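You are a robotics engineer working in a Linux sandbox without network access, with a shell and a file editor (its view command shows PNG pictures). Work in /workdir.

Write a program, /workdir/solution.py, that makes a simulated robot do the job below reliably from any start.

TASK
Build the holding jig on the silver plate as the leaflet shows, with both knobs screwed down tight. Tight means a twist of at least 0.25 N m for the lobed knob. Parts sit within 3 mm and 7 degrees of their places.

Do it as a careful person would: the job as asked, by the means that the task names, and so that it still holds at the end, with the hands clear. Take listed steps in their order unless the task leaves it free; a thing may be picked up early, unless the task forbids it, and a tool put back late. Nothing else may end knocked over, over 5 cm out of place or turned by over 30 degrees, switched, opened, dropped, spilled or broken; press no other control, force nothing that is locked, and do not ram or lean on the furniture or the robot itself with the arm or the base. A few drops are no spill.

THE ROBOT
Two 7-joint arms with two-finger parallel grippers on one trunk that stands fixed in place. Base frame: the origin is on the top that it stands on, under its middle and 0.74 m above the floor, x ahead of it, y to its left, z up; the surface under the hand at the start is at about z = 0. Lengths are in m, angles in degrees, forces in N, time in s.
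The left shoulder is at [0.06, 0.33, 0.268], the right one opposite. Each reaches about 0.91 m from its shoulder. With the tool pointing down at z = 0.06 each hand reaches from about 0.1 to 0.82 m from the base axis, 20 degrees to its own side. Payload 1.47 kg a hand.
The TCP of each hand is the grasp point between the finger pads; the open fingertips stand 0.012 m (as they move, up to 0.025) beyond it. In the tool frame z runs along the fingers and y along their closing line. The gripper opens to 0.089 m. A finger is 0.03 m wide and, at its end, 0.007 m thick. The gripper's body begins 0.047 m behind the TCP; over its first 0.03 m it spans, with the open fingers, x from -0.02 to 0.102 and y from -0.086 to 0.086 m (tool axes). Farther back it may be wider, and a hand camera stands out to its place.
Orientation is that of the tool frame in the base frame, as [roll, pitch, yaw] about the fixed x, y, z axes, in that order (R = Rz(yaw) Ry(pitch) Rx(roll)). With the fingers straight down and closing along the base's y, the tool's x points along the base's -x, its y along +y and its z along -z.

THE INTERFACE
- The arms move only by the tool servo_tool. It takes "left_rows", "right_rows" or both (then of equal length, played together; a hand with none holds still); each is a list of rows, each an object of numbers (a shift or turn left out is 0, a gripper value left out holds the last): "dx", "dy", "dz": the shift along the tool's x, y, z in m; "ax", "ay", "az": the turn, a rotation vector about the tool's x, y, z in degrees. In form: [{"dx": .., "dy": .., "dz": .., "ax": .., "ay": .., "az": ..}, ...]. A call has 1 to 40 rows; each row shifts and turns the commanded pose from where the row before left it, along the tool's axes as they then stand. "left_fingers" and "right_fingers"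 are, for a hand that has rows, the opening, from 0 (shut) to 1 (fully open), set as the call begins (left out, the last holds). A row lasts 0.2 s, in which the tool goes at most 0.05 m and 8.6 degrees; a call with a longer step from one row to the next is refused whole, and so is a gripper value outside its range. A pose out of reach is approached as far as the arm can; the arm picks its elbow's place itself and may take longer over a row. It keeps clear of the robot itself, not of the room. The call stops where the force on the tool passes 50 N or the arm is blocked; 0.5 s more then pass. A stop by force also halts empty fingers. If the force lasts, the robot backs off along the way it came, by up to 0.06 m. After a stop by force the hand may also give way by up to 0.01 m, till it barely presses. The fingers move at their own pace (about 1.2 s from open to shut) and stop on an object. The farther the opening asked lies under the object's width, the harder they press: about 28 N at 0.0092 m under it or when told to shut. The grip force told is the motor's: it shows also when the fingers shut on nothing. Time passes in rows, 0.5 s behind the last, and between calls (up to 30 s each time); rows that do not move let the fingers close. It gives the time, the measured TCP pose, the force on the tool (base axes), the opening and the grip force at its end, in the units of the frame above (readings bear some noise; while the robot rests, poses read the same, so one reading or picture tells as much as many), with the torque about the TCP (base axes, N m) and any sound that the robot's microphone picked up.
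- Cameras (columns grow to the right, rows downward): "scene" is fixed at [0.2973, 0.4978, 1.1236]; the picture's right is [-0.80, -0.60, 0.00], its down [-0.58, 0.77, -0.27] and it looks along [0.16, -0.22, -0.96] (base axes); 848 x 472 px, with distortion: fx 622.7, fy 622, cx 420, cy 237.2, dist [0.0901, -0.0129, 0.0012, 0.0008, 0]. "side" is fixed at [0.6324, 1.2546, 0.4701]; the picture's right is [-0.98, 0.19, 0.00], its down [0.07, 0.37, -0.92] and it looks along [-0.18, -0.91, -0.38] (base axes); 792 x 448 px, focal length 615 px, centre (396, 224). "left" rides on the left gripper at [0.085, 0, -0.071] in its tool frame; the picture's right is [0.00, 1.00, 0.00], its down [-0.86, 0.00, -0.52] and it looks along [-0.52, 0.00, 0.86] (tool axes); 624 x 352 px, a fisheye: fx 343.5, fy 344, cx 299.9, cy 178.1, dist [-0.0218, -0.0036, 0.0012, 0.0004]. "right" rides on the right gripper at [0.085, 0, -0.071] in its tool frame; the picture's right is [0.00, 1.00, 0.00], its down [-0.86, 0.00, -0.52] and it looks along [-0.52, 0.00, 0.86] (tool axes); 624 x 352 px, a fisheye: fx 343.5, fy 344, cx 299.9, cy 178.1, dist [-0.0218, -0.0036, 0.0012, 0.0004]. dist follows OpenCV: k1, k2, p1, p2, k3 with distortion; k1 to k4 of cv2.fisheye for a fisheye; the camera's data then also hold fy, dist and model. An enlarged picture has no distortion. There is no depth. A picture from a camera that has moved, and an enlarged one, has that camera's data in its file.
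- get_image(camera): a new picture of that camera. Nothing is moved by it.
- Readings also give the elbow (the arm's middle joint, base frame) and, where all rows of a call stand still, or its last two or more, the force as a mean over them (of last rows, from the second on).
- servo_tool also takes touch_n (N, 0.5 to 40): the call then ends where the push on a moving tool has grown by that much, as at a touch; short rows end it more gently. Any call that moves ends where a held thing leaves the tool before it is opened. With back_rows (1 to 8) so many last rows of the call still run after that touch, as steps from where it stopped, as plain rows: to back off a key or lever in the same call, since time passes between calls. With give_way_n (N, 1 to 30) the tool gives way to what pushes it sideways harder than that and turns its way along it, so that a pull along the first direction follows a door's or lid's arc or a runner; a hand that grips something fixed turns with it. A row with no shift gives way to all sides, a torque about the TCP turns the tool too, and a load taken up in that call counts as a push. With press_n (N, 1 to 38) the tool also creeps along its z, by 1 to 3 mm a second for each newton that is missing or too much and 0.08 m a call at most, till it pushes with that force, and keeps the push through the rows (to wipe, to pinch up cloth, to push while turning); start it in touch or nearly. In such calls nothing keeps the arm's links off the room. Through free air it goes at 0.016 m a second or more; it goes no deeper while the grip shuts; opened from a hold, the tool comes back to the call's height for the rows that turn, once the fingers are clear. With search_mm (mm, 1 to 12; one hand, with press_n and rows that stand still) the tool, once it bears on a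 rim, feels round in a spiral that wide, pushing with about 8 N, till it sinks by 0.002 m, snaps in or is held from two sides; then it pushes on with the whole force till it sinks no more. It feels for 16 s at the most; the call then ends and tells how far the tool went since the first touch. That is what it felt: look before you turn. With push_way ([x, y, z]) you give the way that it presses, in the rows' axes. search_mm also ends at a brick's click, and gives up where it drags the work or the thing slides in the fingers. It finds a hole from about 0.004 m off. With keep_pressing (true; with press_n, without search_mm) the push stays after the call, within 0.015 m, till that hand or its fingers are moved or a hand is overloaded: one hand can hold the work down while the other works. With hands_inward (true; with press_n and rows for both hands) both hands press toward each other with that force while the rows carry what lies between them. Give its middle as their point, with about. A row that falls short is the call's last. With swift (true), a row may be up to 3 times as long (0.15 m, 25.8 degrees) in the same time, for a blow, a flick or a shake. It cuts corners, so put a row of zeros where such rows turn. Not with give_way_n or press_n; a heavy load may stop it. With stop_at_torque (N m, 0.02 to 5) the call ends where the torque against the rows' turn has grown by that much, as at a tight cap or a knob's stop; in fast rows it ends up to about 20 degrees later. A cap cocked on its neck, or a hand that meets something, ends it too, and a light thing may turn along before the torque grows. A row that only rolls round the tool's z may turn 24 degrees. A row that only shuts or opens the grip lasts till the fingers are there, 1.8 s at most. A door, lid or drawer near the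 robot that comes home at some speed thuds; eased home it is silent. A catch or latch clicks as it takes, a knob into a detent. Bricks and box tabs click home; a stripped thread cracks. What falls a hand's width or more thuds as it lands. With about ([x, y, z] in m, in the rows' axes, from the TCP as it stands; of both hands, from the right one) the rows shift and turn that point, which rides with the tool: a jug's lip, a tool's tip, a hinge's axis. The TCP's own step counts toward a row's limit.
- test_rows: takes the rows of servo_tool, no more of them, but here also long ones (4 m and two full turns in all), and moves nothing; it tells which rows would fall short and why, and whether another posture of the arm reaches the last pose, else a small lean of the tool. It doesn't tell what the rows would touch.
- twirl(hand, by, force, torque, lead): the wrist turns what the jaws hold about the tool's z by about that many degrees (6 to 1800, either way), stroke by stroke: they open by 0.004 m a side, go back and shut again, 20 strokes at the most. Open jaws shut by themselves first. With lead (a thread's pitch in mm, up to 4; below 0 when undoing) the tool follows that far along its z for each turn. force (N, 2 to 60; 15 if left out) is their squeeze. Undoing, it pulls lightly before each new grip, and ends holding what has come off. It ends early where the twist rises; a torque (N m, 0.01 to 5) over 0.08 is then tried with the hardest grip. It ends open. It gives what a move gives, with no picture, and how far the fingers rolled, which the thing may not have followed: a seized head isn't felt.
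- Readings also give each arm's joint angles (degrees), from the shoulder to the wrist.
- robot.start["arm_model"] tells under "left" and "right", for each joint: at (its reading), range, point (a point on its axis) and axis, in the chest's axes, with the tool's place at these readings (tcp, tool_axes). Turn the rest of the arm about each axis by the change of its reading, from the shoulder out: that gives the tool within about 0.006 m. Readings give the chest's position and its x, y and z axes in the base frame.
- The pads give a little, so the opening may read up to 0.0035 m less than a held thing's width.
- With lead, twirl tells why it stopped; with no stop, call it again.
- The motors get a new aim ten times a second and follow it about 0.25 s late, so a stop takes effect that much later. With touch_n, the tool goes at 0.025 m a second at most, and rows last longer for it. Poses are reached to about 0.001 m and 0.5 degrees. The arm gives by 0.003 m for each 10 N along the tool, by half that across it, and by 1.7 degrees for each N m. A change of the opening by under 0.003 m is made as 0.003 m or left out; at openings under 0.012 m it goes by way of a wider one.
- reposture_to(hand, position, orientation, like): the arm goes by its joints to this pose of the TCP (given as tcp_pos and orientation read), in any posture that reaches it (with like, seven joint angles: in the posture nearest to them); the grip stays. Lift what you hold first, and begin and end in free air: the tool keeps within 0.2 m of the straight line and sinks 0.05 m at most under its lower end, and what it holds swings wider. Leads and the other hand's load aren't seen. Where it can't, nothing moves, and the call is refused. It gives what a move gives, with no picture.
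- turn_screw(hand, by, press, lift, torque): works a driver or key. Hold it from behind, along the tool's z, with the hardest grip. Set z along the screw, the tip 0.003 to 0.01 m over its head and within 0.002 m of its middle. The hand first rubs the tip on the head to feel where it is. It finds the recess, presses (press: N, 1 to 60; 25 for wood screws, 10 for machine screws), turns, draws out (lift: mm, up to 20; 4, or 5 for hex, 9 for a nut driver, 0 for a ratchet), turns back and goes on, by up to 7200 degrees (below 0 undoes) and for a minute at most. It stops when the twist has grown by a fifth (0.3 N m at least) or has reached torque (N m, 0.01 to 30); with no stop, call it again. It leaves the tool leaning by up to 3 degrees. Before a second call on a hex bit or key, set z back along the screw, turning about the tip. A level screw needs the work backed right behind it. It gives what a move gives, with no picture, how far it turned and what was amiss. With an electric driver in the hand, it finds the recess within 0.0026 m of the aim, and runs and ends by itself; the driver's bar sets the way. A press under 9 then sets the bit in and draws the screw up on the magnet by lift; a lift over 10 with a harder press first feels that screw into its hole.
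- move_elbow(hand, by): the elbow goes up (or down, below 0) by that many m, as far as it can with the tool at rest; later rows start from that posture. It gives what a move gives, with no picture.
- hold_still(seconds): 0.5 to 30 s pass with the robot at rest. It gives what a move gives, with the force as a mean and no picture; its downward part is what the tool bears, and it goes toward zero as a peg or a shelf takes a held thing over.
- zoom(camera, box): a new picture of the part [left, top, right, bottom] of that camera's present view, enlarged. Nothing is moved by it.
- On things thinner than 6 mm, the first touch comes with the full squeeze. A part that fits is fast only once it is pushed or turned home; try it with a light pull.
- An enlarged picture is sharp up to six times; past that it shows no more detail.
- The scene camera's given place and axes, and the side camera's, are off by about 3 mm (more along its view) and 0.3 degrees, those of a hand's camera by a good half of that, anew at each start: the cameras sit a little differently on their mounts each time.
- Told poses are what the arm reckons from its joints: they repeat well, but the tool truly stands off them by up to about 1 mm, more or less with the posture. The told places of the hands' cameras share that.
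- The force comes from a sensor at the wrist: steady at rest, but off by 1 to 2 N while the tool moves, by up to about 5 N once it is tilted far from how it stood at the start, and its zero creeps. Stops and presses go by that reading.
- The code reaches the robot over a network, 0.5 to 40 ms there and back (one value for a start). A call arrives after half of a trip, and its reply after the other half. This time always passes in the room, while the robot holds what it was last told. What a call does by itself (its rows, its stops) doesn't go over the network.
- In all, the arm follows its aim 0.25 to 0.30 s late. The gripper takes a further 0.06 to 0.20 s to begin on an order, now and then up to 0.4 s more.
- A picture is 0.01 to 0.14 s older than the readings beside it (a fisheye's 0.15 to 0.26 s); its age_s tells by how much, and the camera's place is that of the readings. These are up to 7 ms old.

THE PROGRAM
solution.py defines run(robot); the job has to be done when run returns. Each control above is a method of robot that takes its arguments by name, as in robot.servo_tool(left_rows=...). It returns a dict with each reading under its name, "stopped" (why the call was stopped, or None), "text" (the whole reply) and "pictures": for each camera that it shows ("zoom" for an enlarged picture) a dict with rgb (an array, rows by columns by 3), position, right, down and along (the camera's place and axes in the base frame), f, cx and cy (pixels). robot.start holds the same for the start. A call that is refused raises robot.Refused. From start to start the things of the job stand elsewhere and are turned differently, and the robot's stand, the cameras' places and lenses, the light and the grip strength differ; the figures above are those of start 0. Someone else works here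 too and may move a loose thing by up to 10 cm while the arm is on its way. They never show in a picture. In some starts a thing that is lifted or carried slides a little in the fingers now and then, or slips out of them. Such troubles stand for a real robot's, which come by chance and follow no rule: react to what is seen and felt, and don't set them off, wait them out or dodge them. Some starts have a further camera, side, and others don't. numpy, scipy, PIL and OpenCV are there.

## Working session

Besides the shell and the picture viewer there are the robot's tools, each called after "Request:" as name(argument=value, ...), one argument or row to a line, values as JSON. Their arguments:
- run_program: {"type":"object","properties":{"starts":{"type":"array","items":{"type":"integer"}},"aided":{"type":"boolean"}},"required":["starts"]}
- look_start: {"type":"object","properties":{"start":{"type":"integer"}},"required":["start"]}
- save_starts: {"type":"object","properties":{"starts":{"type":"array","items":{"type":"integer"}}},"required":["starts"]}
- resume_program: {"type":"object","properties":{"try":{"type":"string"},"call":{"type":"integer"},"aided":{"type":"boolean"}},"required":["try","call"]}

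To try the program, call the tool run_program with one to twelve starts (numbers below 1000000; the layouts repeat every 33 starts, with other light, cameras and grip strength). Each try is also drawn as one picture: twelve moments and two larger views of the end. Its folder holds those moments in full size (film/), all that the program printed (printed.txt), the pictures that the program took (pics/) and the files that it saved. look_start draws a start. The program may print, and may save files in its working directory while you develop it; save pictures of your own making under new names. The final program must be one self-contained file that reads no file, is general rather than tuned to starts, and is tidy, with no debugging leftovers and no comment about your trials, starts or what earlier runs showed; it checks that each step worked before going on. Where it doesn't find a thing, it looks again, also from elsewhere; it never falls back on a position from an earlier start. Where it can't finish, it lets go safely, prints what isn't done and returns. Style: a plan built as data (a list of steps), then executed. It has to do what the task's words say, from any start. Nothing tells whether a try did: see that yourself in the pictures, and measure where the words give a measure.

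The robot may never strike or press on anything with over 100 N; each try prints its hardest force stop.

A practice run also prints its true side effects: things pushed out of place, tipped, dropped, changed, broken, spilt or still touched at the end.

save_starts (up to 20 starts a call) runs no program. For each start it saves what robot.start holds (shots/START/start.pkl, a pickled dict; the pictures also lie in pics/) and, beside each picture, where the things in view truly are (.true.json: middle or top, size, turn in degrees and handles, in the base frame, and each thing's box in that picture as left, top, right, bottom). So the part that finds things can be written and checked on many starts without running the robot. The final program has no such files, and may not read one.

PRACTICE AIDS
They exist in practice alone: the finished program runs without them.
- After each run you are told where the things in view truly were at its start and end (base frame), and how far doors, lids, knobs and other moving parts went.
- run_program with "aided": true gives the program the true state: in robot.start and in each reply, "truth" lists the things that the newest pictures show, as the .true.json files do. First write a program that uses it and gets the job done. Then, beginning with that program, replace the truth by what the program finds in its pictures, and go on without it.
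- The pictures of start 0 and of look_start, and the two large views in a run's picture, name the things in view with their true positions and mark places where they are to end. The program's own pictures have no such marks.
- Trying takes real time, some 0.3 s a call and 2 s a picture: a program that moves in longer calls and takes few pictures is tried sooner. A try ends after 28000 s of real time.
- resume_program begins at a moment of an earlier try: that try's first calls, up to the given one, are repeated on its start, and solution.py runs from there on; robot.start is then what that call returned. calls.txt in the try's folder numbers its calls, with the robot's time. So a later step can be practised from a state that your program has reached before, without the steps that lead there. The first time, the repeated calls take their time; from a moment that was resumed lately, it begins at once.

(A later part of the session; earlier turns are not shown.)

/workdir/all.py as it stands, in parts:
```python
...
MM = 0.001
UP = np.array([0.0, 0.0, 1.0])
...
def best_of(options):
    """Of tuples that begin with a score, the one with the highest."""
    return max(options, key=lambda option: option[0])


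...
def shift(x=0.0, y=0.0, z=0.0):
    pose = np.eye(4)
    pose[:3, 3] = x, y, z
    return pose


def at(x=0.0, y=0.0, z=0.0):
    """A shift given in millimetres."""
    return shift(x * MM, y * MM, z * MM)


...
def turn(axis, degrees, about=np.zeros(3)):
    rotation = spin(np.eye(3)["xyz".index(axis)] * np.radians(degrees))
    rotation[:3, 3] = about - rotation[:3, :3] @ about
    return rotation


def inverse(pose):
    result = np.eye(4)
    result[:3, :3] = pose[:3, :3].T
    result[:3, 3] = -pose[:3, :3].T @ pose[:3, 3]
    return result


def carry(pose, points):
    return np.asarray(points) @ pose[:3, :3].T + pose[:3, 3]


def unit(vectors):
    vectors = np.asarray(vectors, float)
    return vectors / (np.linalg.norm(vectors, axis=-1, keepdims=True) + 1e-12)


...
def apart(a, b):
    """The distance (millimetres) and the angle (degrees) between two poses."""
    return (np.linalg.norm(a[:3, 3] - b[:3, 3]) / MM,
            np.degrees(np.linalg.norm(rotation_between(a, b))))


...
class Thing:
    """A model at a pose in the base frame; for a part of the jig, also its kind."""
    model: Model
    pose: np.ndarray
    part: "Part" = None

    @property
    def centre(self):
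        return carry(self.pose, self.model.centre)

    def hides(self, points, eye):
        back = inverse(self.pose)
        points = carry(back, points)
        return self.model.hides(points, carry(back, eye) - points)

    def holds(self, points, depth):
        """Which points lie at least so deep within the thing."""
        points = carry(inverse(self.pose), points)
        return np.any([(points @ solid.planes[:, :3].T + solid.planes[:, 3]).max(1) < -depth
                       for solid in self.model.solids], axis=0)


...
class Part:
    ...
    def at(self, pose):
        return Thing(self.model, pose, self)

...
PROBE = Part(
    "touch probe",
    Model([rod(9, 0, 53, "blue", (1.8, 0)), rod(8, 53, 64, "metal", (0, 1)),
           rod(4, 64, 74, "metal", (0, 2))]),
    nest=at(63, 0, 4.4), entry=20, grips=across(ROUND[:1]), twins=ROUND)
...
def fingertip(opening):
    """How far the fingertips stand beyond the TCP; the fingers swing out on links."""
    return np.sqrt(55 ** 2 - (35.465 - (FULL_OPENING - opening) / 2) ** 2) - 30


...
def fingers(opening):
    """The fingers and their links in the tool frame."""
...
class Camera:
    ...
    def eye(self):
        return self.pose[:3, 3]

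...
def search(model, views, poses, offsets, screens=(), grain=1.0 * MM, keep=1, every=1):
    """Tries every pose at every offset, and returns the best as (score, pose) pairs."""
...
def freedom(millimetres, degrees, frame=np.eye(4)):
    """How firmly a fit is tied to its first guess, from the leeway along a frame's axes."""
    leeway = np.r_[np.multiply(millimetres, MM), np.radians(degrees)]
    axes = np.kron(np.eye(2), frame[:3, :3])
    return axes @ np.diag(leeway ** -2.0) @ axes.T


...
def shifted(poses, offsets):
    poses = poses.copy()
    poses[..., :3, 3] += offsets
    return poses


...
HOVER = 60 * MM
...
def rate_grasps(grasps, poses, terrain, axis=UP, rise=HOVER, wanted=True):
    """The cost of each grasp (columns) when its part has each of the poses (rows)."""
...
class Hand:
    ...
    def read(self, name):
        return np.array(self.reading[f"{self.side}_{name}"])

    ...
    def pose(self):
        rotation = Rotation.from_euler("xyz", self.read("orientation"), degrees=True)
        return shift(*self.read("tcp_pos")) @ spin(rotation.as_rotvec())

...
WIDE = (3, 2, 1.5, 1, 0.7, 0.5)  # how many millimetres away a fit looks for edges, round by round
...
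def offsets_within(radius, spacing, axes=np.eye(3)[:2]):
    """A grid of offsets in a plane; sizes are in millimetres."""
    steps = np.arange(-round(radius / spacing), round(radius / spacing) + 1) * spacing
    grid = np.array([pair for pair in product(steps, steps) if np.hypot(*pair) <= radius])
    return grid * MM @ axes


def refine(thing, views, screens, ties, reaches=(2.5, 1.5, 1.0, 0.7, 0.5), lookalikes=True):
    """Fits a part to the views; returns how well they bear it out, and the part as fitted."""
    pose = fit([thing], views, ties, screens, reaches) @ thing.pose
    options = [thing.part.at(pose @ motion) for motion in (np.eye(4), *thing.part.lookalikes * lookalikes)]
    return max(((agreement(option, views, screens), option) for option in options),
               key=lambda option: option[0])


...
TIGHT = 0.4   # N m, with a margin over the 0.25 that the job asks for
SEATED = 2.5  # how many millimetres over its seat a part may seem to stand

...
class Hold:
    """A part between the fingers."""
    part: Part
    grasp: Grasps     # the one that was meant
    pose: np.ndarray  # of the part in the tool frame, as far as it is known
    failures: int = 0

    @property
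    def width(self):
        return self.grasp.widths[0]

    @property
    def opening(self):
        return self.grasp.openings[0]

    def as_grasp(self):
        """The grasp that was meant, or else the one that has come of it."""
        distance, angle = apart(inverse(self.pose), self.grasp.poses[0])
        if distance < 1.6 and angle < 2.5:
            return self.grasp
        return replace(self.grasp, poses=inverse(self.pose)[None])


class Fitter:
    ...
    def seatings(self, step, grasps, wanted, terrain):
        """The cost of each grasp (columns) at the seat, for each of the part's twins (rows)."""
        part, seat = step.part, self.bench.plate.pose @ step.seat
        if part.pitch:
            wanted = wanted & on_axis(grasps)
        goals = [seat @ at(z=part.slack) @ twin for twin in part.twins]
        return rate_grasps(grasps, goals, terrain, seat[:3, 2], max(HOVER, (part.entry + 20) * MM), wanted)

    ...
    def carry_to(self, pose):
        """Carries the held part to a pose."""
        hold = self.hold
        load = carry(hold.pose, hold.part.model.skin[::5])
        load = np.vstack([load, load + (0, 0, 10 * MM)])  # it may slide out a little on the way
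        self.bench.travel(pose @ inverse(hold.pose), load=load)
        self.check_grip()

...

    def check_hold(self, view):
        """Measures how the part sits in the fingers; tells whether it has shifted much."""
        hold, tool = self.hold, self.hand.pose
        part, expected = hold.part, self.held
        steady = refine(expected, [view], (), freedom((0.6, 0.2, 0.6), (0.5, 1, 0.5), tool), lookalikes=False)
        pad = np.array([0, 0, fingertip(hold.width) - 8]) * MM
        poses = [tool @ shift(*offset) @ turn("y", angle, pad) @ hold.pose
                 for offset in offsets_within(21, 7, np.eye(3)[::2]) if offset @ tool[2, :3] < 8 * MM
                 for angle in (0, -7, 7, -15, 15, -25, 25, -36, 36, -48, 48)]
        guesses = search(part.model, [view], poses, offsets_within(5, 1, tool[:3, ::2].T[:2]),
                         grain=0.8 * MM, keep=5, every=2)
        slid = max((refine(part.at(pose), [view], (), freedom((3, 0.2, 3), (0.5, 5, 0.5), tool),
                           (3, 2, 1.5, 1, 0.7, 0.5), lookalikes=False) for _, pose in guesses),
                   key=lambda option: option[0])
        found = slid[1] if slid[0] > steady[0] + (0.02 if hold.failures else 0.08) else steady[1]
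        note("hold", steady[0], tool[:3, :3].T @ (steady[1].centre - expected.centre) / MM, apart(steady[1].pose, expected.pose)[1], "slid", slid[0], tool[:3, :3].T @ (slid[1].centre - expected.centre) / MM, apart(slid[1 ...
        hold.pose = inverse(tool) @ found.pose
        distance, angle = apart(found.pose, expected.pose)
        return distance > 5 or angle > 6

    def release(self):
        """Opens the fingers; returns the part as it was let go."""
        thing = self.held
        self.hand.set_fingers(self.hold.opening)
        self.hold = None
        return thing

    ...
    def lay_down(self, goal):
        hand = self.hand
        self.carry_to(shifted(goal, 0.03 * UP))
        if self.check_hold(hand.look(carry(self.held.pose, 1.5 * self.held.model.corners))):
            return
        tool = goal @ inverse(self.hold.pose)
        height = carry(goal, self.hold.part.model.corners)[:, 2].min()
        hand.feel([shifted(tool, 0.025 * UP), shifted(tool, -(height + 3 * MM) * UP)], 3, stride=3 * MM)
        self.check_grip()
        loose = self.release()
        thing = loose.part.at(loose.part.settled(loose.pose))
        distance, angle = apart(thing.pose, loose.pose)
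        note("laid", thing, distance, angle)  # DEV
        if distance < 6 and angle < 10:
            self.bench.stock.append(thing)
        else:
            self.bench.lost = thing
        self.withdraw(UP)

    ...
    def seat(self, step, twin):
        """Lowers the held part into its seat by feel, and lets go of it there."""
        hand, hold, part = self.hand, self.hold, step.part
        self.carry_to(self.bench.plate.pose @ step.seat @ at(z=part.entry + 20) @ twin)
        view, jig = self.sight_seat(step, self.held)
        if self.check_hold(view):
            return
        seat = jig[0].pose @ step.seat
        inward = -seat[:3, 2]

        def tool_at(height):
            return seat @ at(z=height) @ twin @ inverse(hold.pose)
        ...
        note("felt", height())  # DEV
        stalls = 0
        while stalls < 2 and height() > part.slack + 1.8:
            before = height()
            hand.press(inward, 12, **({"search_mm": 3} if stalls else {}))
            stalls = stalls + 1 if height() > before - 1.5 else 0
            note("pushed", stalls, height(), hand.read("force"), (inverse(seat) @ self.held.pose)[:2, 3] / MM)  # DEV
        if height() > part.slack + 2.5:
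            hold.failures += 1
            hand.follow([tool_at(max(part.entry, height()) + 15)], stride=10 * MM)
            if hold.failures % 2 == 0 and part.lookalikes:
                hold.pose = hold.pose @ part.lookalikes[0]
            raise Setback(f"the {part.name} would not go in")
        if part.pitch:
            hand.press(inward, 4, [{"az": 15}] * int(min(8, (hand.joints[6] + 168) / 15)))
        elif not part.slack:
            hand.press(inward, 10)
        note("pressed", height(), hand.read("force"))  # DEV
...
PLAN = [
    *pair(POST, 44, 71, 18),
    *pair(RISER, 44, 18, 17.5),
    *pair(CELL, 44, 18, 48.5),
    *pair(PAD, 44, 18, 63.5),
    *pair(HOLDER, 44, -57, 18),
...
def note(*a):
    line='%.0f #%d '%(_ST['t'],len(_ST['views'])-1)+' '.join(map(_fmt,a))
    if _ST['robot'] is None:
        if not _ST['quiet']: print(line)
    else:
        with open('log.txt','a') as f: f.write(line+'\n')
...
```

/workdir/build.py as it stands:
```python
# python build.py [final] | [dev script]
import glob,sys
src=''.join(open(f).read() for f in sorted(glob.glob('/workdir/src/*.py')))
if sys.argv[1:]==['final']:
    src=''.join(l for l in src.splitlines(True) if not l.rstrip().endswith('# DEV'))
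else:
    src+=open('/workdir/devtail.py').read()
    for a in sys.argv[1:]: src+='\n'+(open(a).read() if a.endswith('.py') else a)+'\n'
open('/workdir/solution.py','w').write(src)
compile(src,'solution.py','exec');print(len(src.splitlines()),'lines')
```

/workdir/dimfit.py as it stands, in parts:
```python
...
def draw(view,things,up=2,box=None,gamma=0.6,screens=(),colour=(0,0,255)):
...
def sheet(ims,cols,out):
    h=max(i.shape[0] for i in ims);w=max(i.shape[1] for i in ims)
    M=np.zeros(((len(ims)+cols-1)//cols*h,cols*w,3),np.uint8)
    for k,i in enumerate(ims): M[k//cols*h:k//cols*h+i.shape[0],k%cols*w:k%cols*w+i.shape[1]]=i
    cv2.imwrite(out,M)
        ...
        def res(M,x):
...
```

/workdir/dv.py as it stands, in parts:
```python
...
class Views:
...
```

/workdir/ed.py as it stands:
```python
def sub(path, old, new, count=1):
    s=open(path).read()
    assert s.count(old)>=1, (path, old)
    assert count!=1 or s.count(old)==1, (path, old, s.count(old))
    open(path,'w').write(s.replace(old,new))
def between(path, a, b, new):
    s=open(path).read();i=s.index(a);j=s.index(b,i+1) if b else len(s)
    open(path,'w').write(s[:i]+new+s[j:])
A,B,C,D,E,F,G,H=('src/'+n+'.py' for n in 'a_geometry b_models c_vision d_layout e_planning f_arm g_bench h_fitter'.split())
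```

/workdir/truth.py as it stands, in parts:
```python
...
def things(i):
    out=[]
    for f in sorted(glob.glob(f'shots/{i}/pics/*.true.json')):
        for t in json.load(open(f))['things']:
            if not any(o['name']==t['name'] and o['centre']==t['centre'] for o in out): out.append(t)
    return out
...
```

View /workdir/v/a.png

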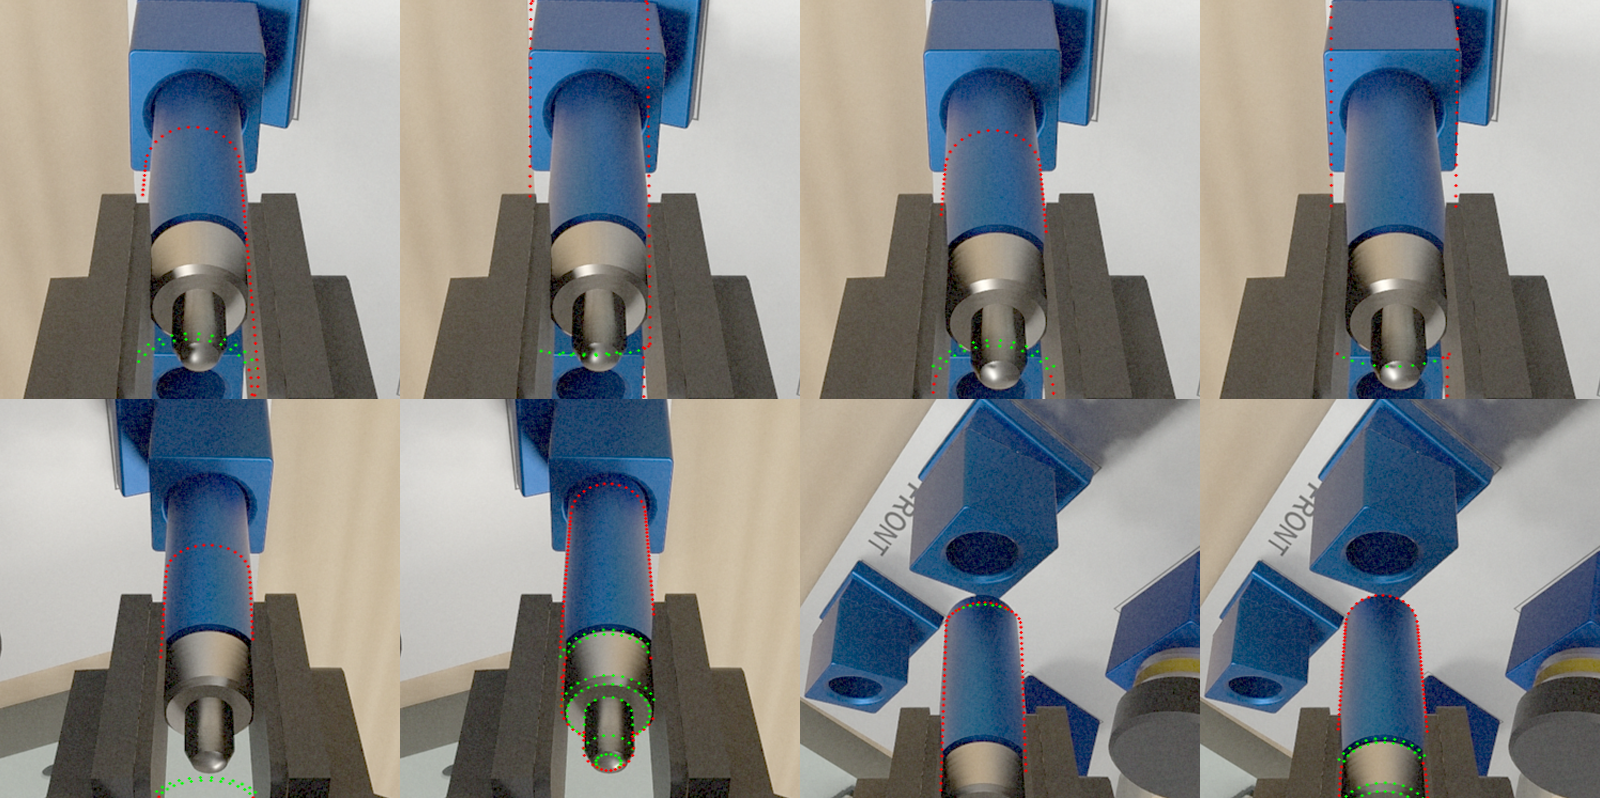

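```bash
cd /workdir && cat > t.py <<'E'
exec(open('dv.py').read())
V=Views('015_start33');st=PLAN[10];pad=np.array([0,0,fingertip(18)-8])*MM
v=V[89];hp=inverse(v.tool)@v.things[0].pose@st.seat@at(z=40);print(inverse(hp))
v=V[92];tool=v.tool;res=[]
for a in range(-40,41,10):
    poses=[tool@shift(*o)@turn('y',a,pad)@hp for o in offsets_within(28,7,np.eye(3)[::2])]
    gs=search(PROBE.model,[v],poses,offsets_within(5,1,tool[:3,::2].T[:2]),grain=.8*MM,keep=3,every=2)
    res.append(best_of([refine(PROBE.at(p),[v],(),freedom((3,.2,3),(.5,5,.5),tool),WIDE,False) for _,p in gs]))
s,th=best_of(res);true=inverse(tool)@th.pose;print(s,inverse(true),(carry(true,PROBE.model.centre)-carry(hp,PROBE.model.centre))/MM,apart(true,hp),'gravity in tool',-tool[2,:3])
for i in (89,90,91,92):
    v=V[i];tool=v.tool;s,th=refine(PROBE.at(tool@true),[v],(),freedom((3,.2,3),(.5,5,.5),tool),WIDE,False)
    print(i,s,apart(th.pose,tool@true),search(PROBE.model,[v],[th.pose],offsets_within(1,1),grain=.8*MM,every=2)[0][0])
E
timeout 550 python t.py; sed -n '/STEP 10 /,/STEP 11 /p' runs/015_start33/log.txt | head -3;  awk '$1>950 && $1<968' runs/015_start33/moves.txt | cut -c1-190; grep -h " hold " runs/01[45]_*/log.txt | sed 's/[()]/ /g' | awk '$10>$4+0.08 {print}' 
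```

```text
[[-1.   -0.01 -0.    0.  ]
 [-0.01  1.   -0.    0.  ]
 [ 0.   -0.   -1.    0.05]
 [ 0.    0.    0.    1.  ]]
0.540749041723466 [[-0.86 -0.01  0.51 -0.01]
 [-0.01  1.    0.01  0.  ]
 [-0.51  0.   -0.86  0.06]
 [ 0.    0.    0.    1.  ]] [-0.54  0.15  4.6 ] (np.float64(18.57301057076839), np.float64(31.058295248833236)) gravity in tool [ 0.2  -0.33  0.92]
89 0.4750897151316607 (np.float64(1.3554365593966808), np.float64(0.519099101398949)) 0.43211869601604574
90 0.46985987347114666 (np.float64(3.4028561399108135), np.float64(3.396313227660718)) 0.4265735919103963
91 0.5022792058179599 (np.float64(2.8741130100037644), np.float64(1.5674594725307944)) 0.4376938316660279
92 0.5459410127705262 (np.float64(1.2223654786655445), np.float64(0.41842436803107513)) 0.45854470122145297
945 #87 === STEP 10 left touch probe
945 #87 choose touch probe[635.1 518.1 41.3 y-137.0 t0.0] 3.07 grasp (-0.00 0.00 54.00) 0.00 18
951 #88 track touch probe[634.8 518.1 41.3 y-77.6 t0.1] 0.70 (0.37 0.59)
950.6 servo_tool {'left_rows': 17, 'left_fingers': 0.32} -> [0.6351, 0.5174, 0.1191] F[1.2, 0.1, 0.7] M[-0.03, 0.19, 0.0] gap27.8 q[-39, 35, 27, 91, -18, 59, 96] left joints allow a turn abo
954.1 servo_tool {'left_rows': 14, 'touch_n': 6} -> [0.6348, 0.5179, 0.0578] F[1.5, 0.4, 0.9] M[-0.06, 0.23, 0.0] gap27.8 q[-38, 40, 24, 93, -20, 51, 96] left joints allow a turn about the t
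955.5 servo_tool {'left_rows': 2, 'left_fingers': 0.0} -> [0.6349, 0.518, 0.058] F[1.4, 0.3, 0.9] M[-0.03, 0.17, 0.01] gap17.8 q[-38, 40, 24, 93, -20, 51, 96] left joints allow a turn about 
957.5 servo_tool {'left_rows': 7} -> [0.6349, 0.518, 0.0926] F[1.0, 0.0, 0.0] M[-0.01, 0.17, 0.0] gap15.5 q[-39, 37, 26, 92, -19, 56, 96] left joints allow a turn about the tool's z of: [290
962.3 servo_tool {'left_rows': 21} -> [0.465, 0.3883, 0.1228] F[0.1, 1.6, -0.8] M[-0.09, 0.06, 0.03] gap15.5 q[-41, 10, 41, 125, -23, 64, 59] left joints allow a turn about the tool's z of: 
964.7 servo_tool {'left_rows': 14, 'touch_n': 5} -> [0.4613, 0.3931, 0.109] F[0.9, -0.2, -0.1] M[-0.07, 0.13, 0.04] gap15.5 q[-41, 11, 40, 127, -24, 62, 59] left joints allow a turn about th
965.7 servo_tool {'left_rows': 2, 'press_n': 12, 'push_way': [0.0, -0.0, 1.0]} -> [0.4623, 0.3934, 0.1085] F[2.1, -3.0, 11.2] M[-0.02, 0.28, 0.09] gap15.5 q[-41, 11, 40, 127, -24, 62, 59] le
966.7 servo_tool {'left_rows': 4, 'touch_n': 1} -> [0.4616, 0.393, 0.109] F[1.7, 0.4, 0.5] M[-0.05, 0.08, 0.03] gap15.5 q[-41, 10, 40, 127, -24, 61, 59] left joints allow a turn about the to
147 #19 hold 0.85  -1.35 -0.04 0.47  0.13 slid 0.93  -2.04 -0.04 1.58  2.63
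655 #61 hold 0.66  -0.52 0.27 -0.76  1.82 slid 0.76  -2.20 0.43 0.59  2.03
1060 #93 hold 0.44  -0.18 -0.24 0.01  0.21 slid 0.57  9.21 -0.10 13.10  10.36
1063 #94 hold 0.60  0.69 0.03 0.44  0.66 slid 0.78  11.12 -0.01 0.32  24.29
1526 #126 hold 0.57  -0.17 0.04 -0.17  1.67 slid 0.69  -4.20 0.25 3.86  1.49
1558 #129 hold 0.30  -0.15 -0.01 -0.04  0.09 slid 0.72  -1.75 -0.05 -3.10  1.54
112 #15 hold 0.61  0.23 -0.31 0.06  0.25 slid 0.70  -0.40 -0.57 0.70  0.70
486 #53 hold 0.64  -0.67 -0.35 -0.03  2.13 slid 0.85  -1.41 -0.34 2.53  3.02
615 #65 hold 0.57  0.61 0.24 0.36  1.01 slid 0.81  1.58 0.24 1.45  1.30
308 #29 hold 0.78  0.72 -0.11 0.82  0.12 slid 0.87  -0.94 -0.30 3.78  1.48
551 #60 hold 0.63  0.44 -0.24 0.48  0.92 slid 0.80  -1.08 -0.19 4.27  0.05
1024 #91 hold 0.73  0.12 -0.13 0.30  0.03 slid 0.81  -2.85 -0.08 3.02  0.94
470 #46 hold 0.59  0.72 -0.01 0.51  0.25 slid 0.86  -0.13 -0.18 2.34  18.18
942 #78 hold 0.73  -0.01 -0.00 0.30  0.31 slid 0.83  -2.85 0.06 2.84  0.56
485 #53 hold 0.80  -0.33 -0.00 0.54  0.06 slid 0.92  -1.26 -0.03 2.18  2.93
1023 #91 hold 0.71  -0.02 -0.13 0.10  0.58 slid 0.79  -3.29 -0.06 3.11  1.11
1079 #90 hold 0.72  0.24 -0.14 0.48  0.05 slid 0.80  -3.25 -0.12 3.71  1.13
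640 #67 hold 0.72  0.79 0.30 0.71  0.71 slid 0.88  2.71 0.31 0.61  0.62
976 #86 hold 0.42  0.18 0.10 0.11  0.47 slid 0.53  -0.84 -0.03 -4.20  17.71
734 #74 hold 0.77  -0.73 0.12 0.17  0.48 slid 0.87  -2.75 -0.10 1.91  0.81
400 #44 hold 0.29  -0.62 0.20 -0.62  0.22 slid 0.80  -0.90 -0.32 23.00  0.21
458 #55 hold 0.60  1.54 -0.21 1.16  0.70 slid 0.76  -0.35 -0.38 4.37  0.42
632 #72 hold 0.63  0.68 0.01 0.70  0.61 slid 0.77  -1.26 0.07 4.28  0.81
742 #84 hold 0.53  0.55 -0.02 0.22  0.73 slid 0.66  -1.12 -0.01 4.22  0.46
```

```bash
cd /workdir && cat > t.py <<'E'
exec(open('dv.py').read())
V=Views('015_start33');st=PLAN[10];pad=np.array([0,0,fingertip(18)-8])*MM
v=V[89];hp=inverse(v.tool)@v.things[0].pose@st.seat@at(z=40);ims=[]
for i in (89,92):
  v=V[i];tool=v.tool;res=[]
  for z in range(14,50,4):
    poses=[tool@turn('y',a,pad)@at(x,0,z)@hp for x in (-7,0,7) for a in (-20,-10,0,10,20)]
    gs=search(PROBE.model,[v],poses,offsets_within(5,1,tool[:3,::2].T[:2]),grain=.8*MM,keep=3,every=2)
    s,th=best_of([refine(PROBE.at(p),[v],(),freedom((3,.2,3),(.5,5,.5),tool),WIDE,False) for _,p in gs]);res.append((s,th))
    true=inverse(tool)@th.pose;print(i,z,round(gs[0][0],2),round(s,2),(carry(true,PROBE.model.centre)-carry(hp,PROBE.model.centre))/MM,round(apart(true,hp)[1]))
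  ims.append(draw(v,[best_of(res)[1]],up=500,box=np.array([.2,.15,.8,.75])*v.size[0],gamma=.45))
sheet(ims,4,'v/a.png')
E
timeout 550 python t.py
```

```text
89 14 0.45 0.51 [16.46 -0.2  11.62] 20
89 18 0.46 0.52 [12.82 -0.17 18.86] 23
89 22 0.45 0.51 [13.86 -0.02 19.9 ] 19
89 26 0.43 0.56 [-2.69  0.46 27.81] 1
89 30 0.42 0.55 [-4.55  0.45 30.38] 2
89 34 0.41 0.47 [-9.35  0.17 38.27] 3
89 38 0.42 0.46 [-9.2   0.23 35.13] 1
89 42 0.41 0.49 [-10.93   0.18  40.11] 4
89 46 0.4 0.42 [-9.52  0.13 49.91] 2
92 14 0.45 0.49 [-5.73  0.44 12.46] 12
92 18 0.45 0.47 [-3.58  0.06 20.42] 8
92 22 0.45 0.47 [-6.39  0.31 24.64] 7
92 26 0.46 0.51 [-5.71  0.47 27.31] 2
92 30 0.48 0.51 [-6.17  0.36 31.68] 9
92 34 0.48 0.51 [-10.41   0.25  31.73] 1
92 38 0.48 0.5 [-11.1    0.16  36.3 ] 3
92 42 0.49 0.49 [-9.51  0.1  45.56] 1
92 46 0.49 0.49 [-10.34   0.05  46.96] 2
```

```bash
cd /workdir && cat > e1.py <<'E'
from ed import *
sub(H,'''    failures: int = 0

''','''    failures: int = 0
    is_certain: bool = True

''')
sub(H,'''    def as_grasp(self):''','''    @property
    def leeway(self):
        """How far (millimetres) the part could slide out and yet stay in the fingers."""
        rear = carry(self.pose, self.part.model.corners)[:, 2].min() / MM
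        return np.clip(fingertip(self.width) - rear, 10, LONGEST_SLIDE)

    def as_grasp(self):''')
sub(H,'''SEATED = 2.5''','''LONGEST_SLIDE = 28  # of a part in the fingers, in millimetres
SEATED = 2.5''')
sub(H,'''        return rate_grasps(grasps, goals, terrain, seat[:3, 2], max(HOVER, (part.entry + 20) * MM), wanted)''',
'''        rise = max(HOVER, (part.entry + LONGEST_SLIDE) * MM)
        return rate_grasps(grasps, goals, terrain, seat[:3, 2], rise, wanted)''')
sub(H,'''        load = np.vstack([load, load + (0, 0, 10 * MM)])  # it may slide out a little on the way''',
'''        load = np.vstack([load, load + (0, 0, hold.leeway * MM)])''')
sub(H,'''        self.carry_to(shifted(goal, 0.03 * UP))''','''        self.carry_to(shifted(goal, (self.hold.leeway + 18) * MM * UP))''')
sub(H,'''at(z=part.entry + 20) @ twin)''','''at(z=part.entry + hold.leeway + 8) @ twin)''')
sub(H,'''            hold.failures += 1
''','''            hold.failures += 1 if hold.is_certain else 4
''')
between(H,'    def check_hold(','    def release(','''    def check_hold(self, view):
        """Measures how the part sits in the fingers; tells whether it has shifted much."""
        hold, tool, expected = self.hold, self.hand.pose, self.held
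        plane, pad = tool[:3, ::2].T[:2], (fingertip(hold.width) - 8) * MM * UP
        downward = unit(-plane[:, 2] @ plane)
        offsets = [*offsets_within(7, 7, plane)]
        offsets += [slide * MM * downward + aside * MM * np.cross(downward, tool[:3, 1])
                    for slide in np.arange(14, hold.leeway + 5, 7) for aside in (-7, 0, 7)]
        poses = [shifted(tool @ turn("y", angle, pad) @ hold.pose, offset)
                 for offset in offsets for angle in (0, -7, 7, -15, 15, -25, 25, -36, 36)]
        guesses = search(expected.model, [view], poses, offsets_within(5, 1, plane),
                         grain=0.8 * MM, keep=6, every=2)
        tight, loose = freedom((0.6, 0.2, 0.6), (0.5, 1, 0.5), tool), freedom((3, 0.2, 3), (0.5, 5, 0.5), tool)
        steady = refine(expected, [view], (), tight, lookalikes=False)
        slid = best_of(refine(hold.part.at(pose), [view], (), loose, WIDE, lookalikes=False)
                       for _, pose in guesses)
        score, found = slid if slid[0] > steady[0] + (0.02 if hold.failures else 0.08) else steady
        note("hold", steady[0], tool[:3, :3].T @ (steady[1].centre - expected.centre) / MM, apart(steady[1].pose, expected.pose)[1], "slid", slid[0], tool[:3, :3].T @ (slid[1].centre - expected.centre) / MM, apart(slid[1].pose, expected.pose)[1])  # DEV
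        hold.pose, hold.is_certain = inverse(tool) @ found.pose, score > 0.58
        distance, angle = apart(found.pose, expected.pose)
        return distance > 5 or angle > 6

''')
E
python e1.py; python lint.py; python build.py
```

```text
unused local count in rod
unused local outline in slab
unused local z in slab
unused local arc in block
unused local pose in bore
unused local depth in holds
unused local solid in across
unused local best in search
unused local along in find_edges
unused local motion in fit
unused local score in find
unused local labels in clutter
unused local target in viewpoints
unused local distance in viewpoints
unused local slants in viewpoints
unused local pose in refine
unused local ties in recognise
unused local pose in recognise
unused local known in missing
unused local part in stock_of
unused local point in things_near
unused local radius in things_near
unused local without in terrain
unused local slants in face
unused local error in misfit
unused local points in misfit
unused local neighbours in identify
unused local poses_over in identify
unused local part in poses_over
unused local at_rest in poses_over
unused local ties in track
unused local pad in check_hold
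unused local downward in check_hold
55 long lines 
2341 lines
```

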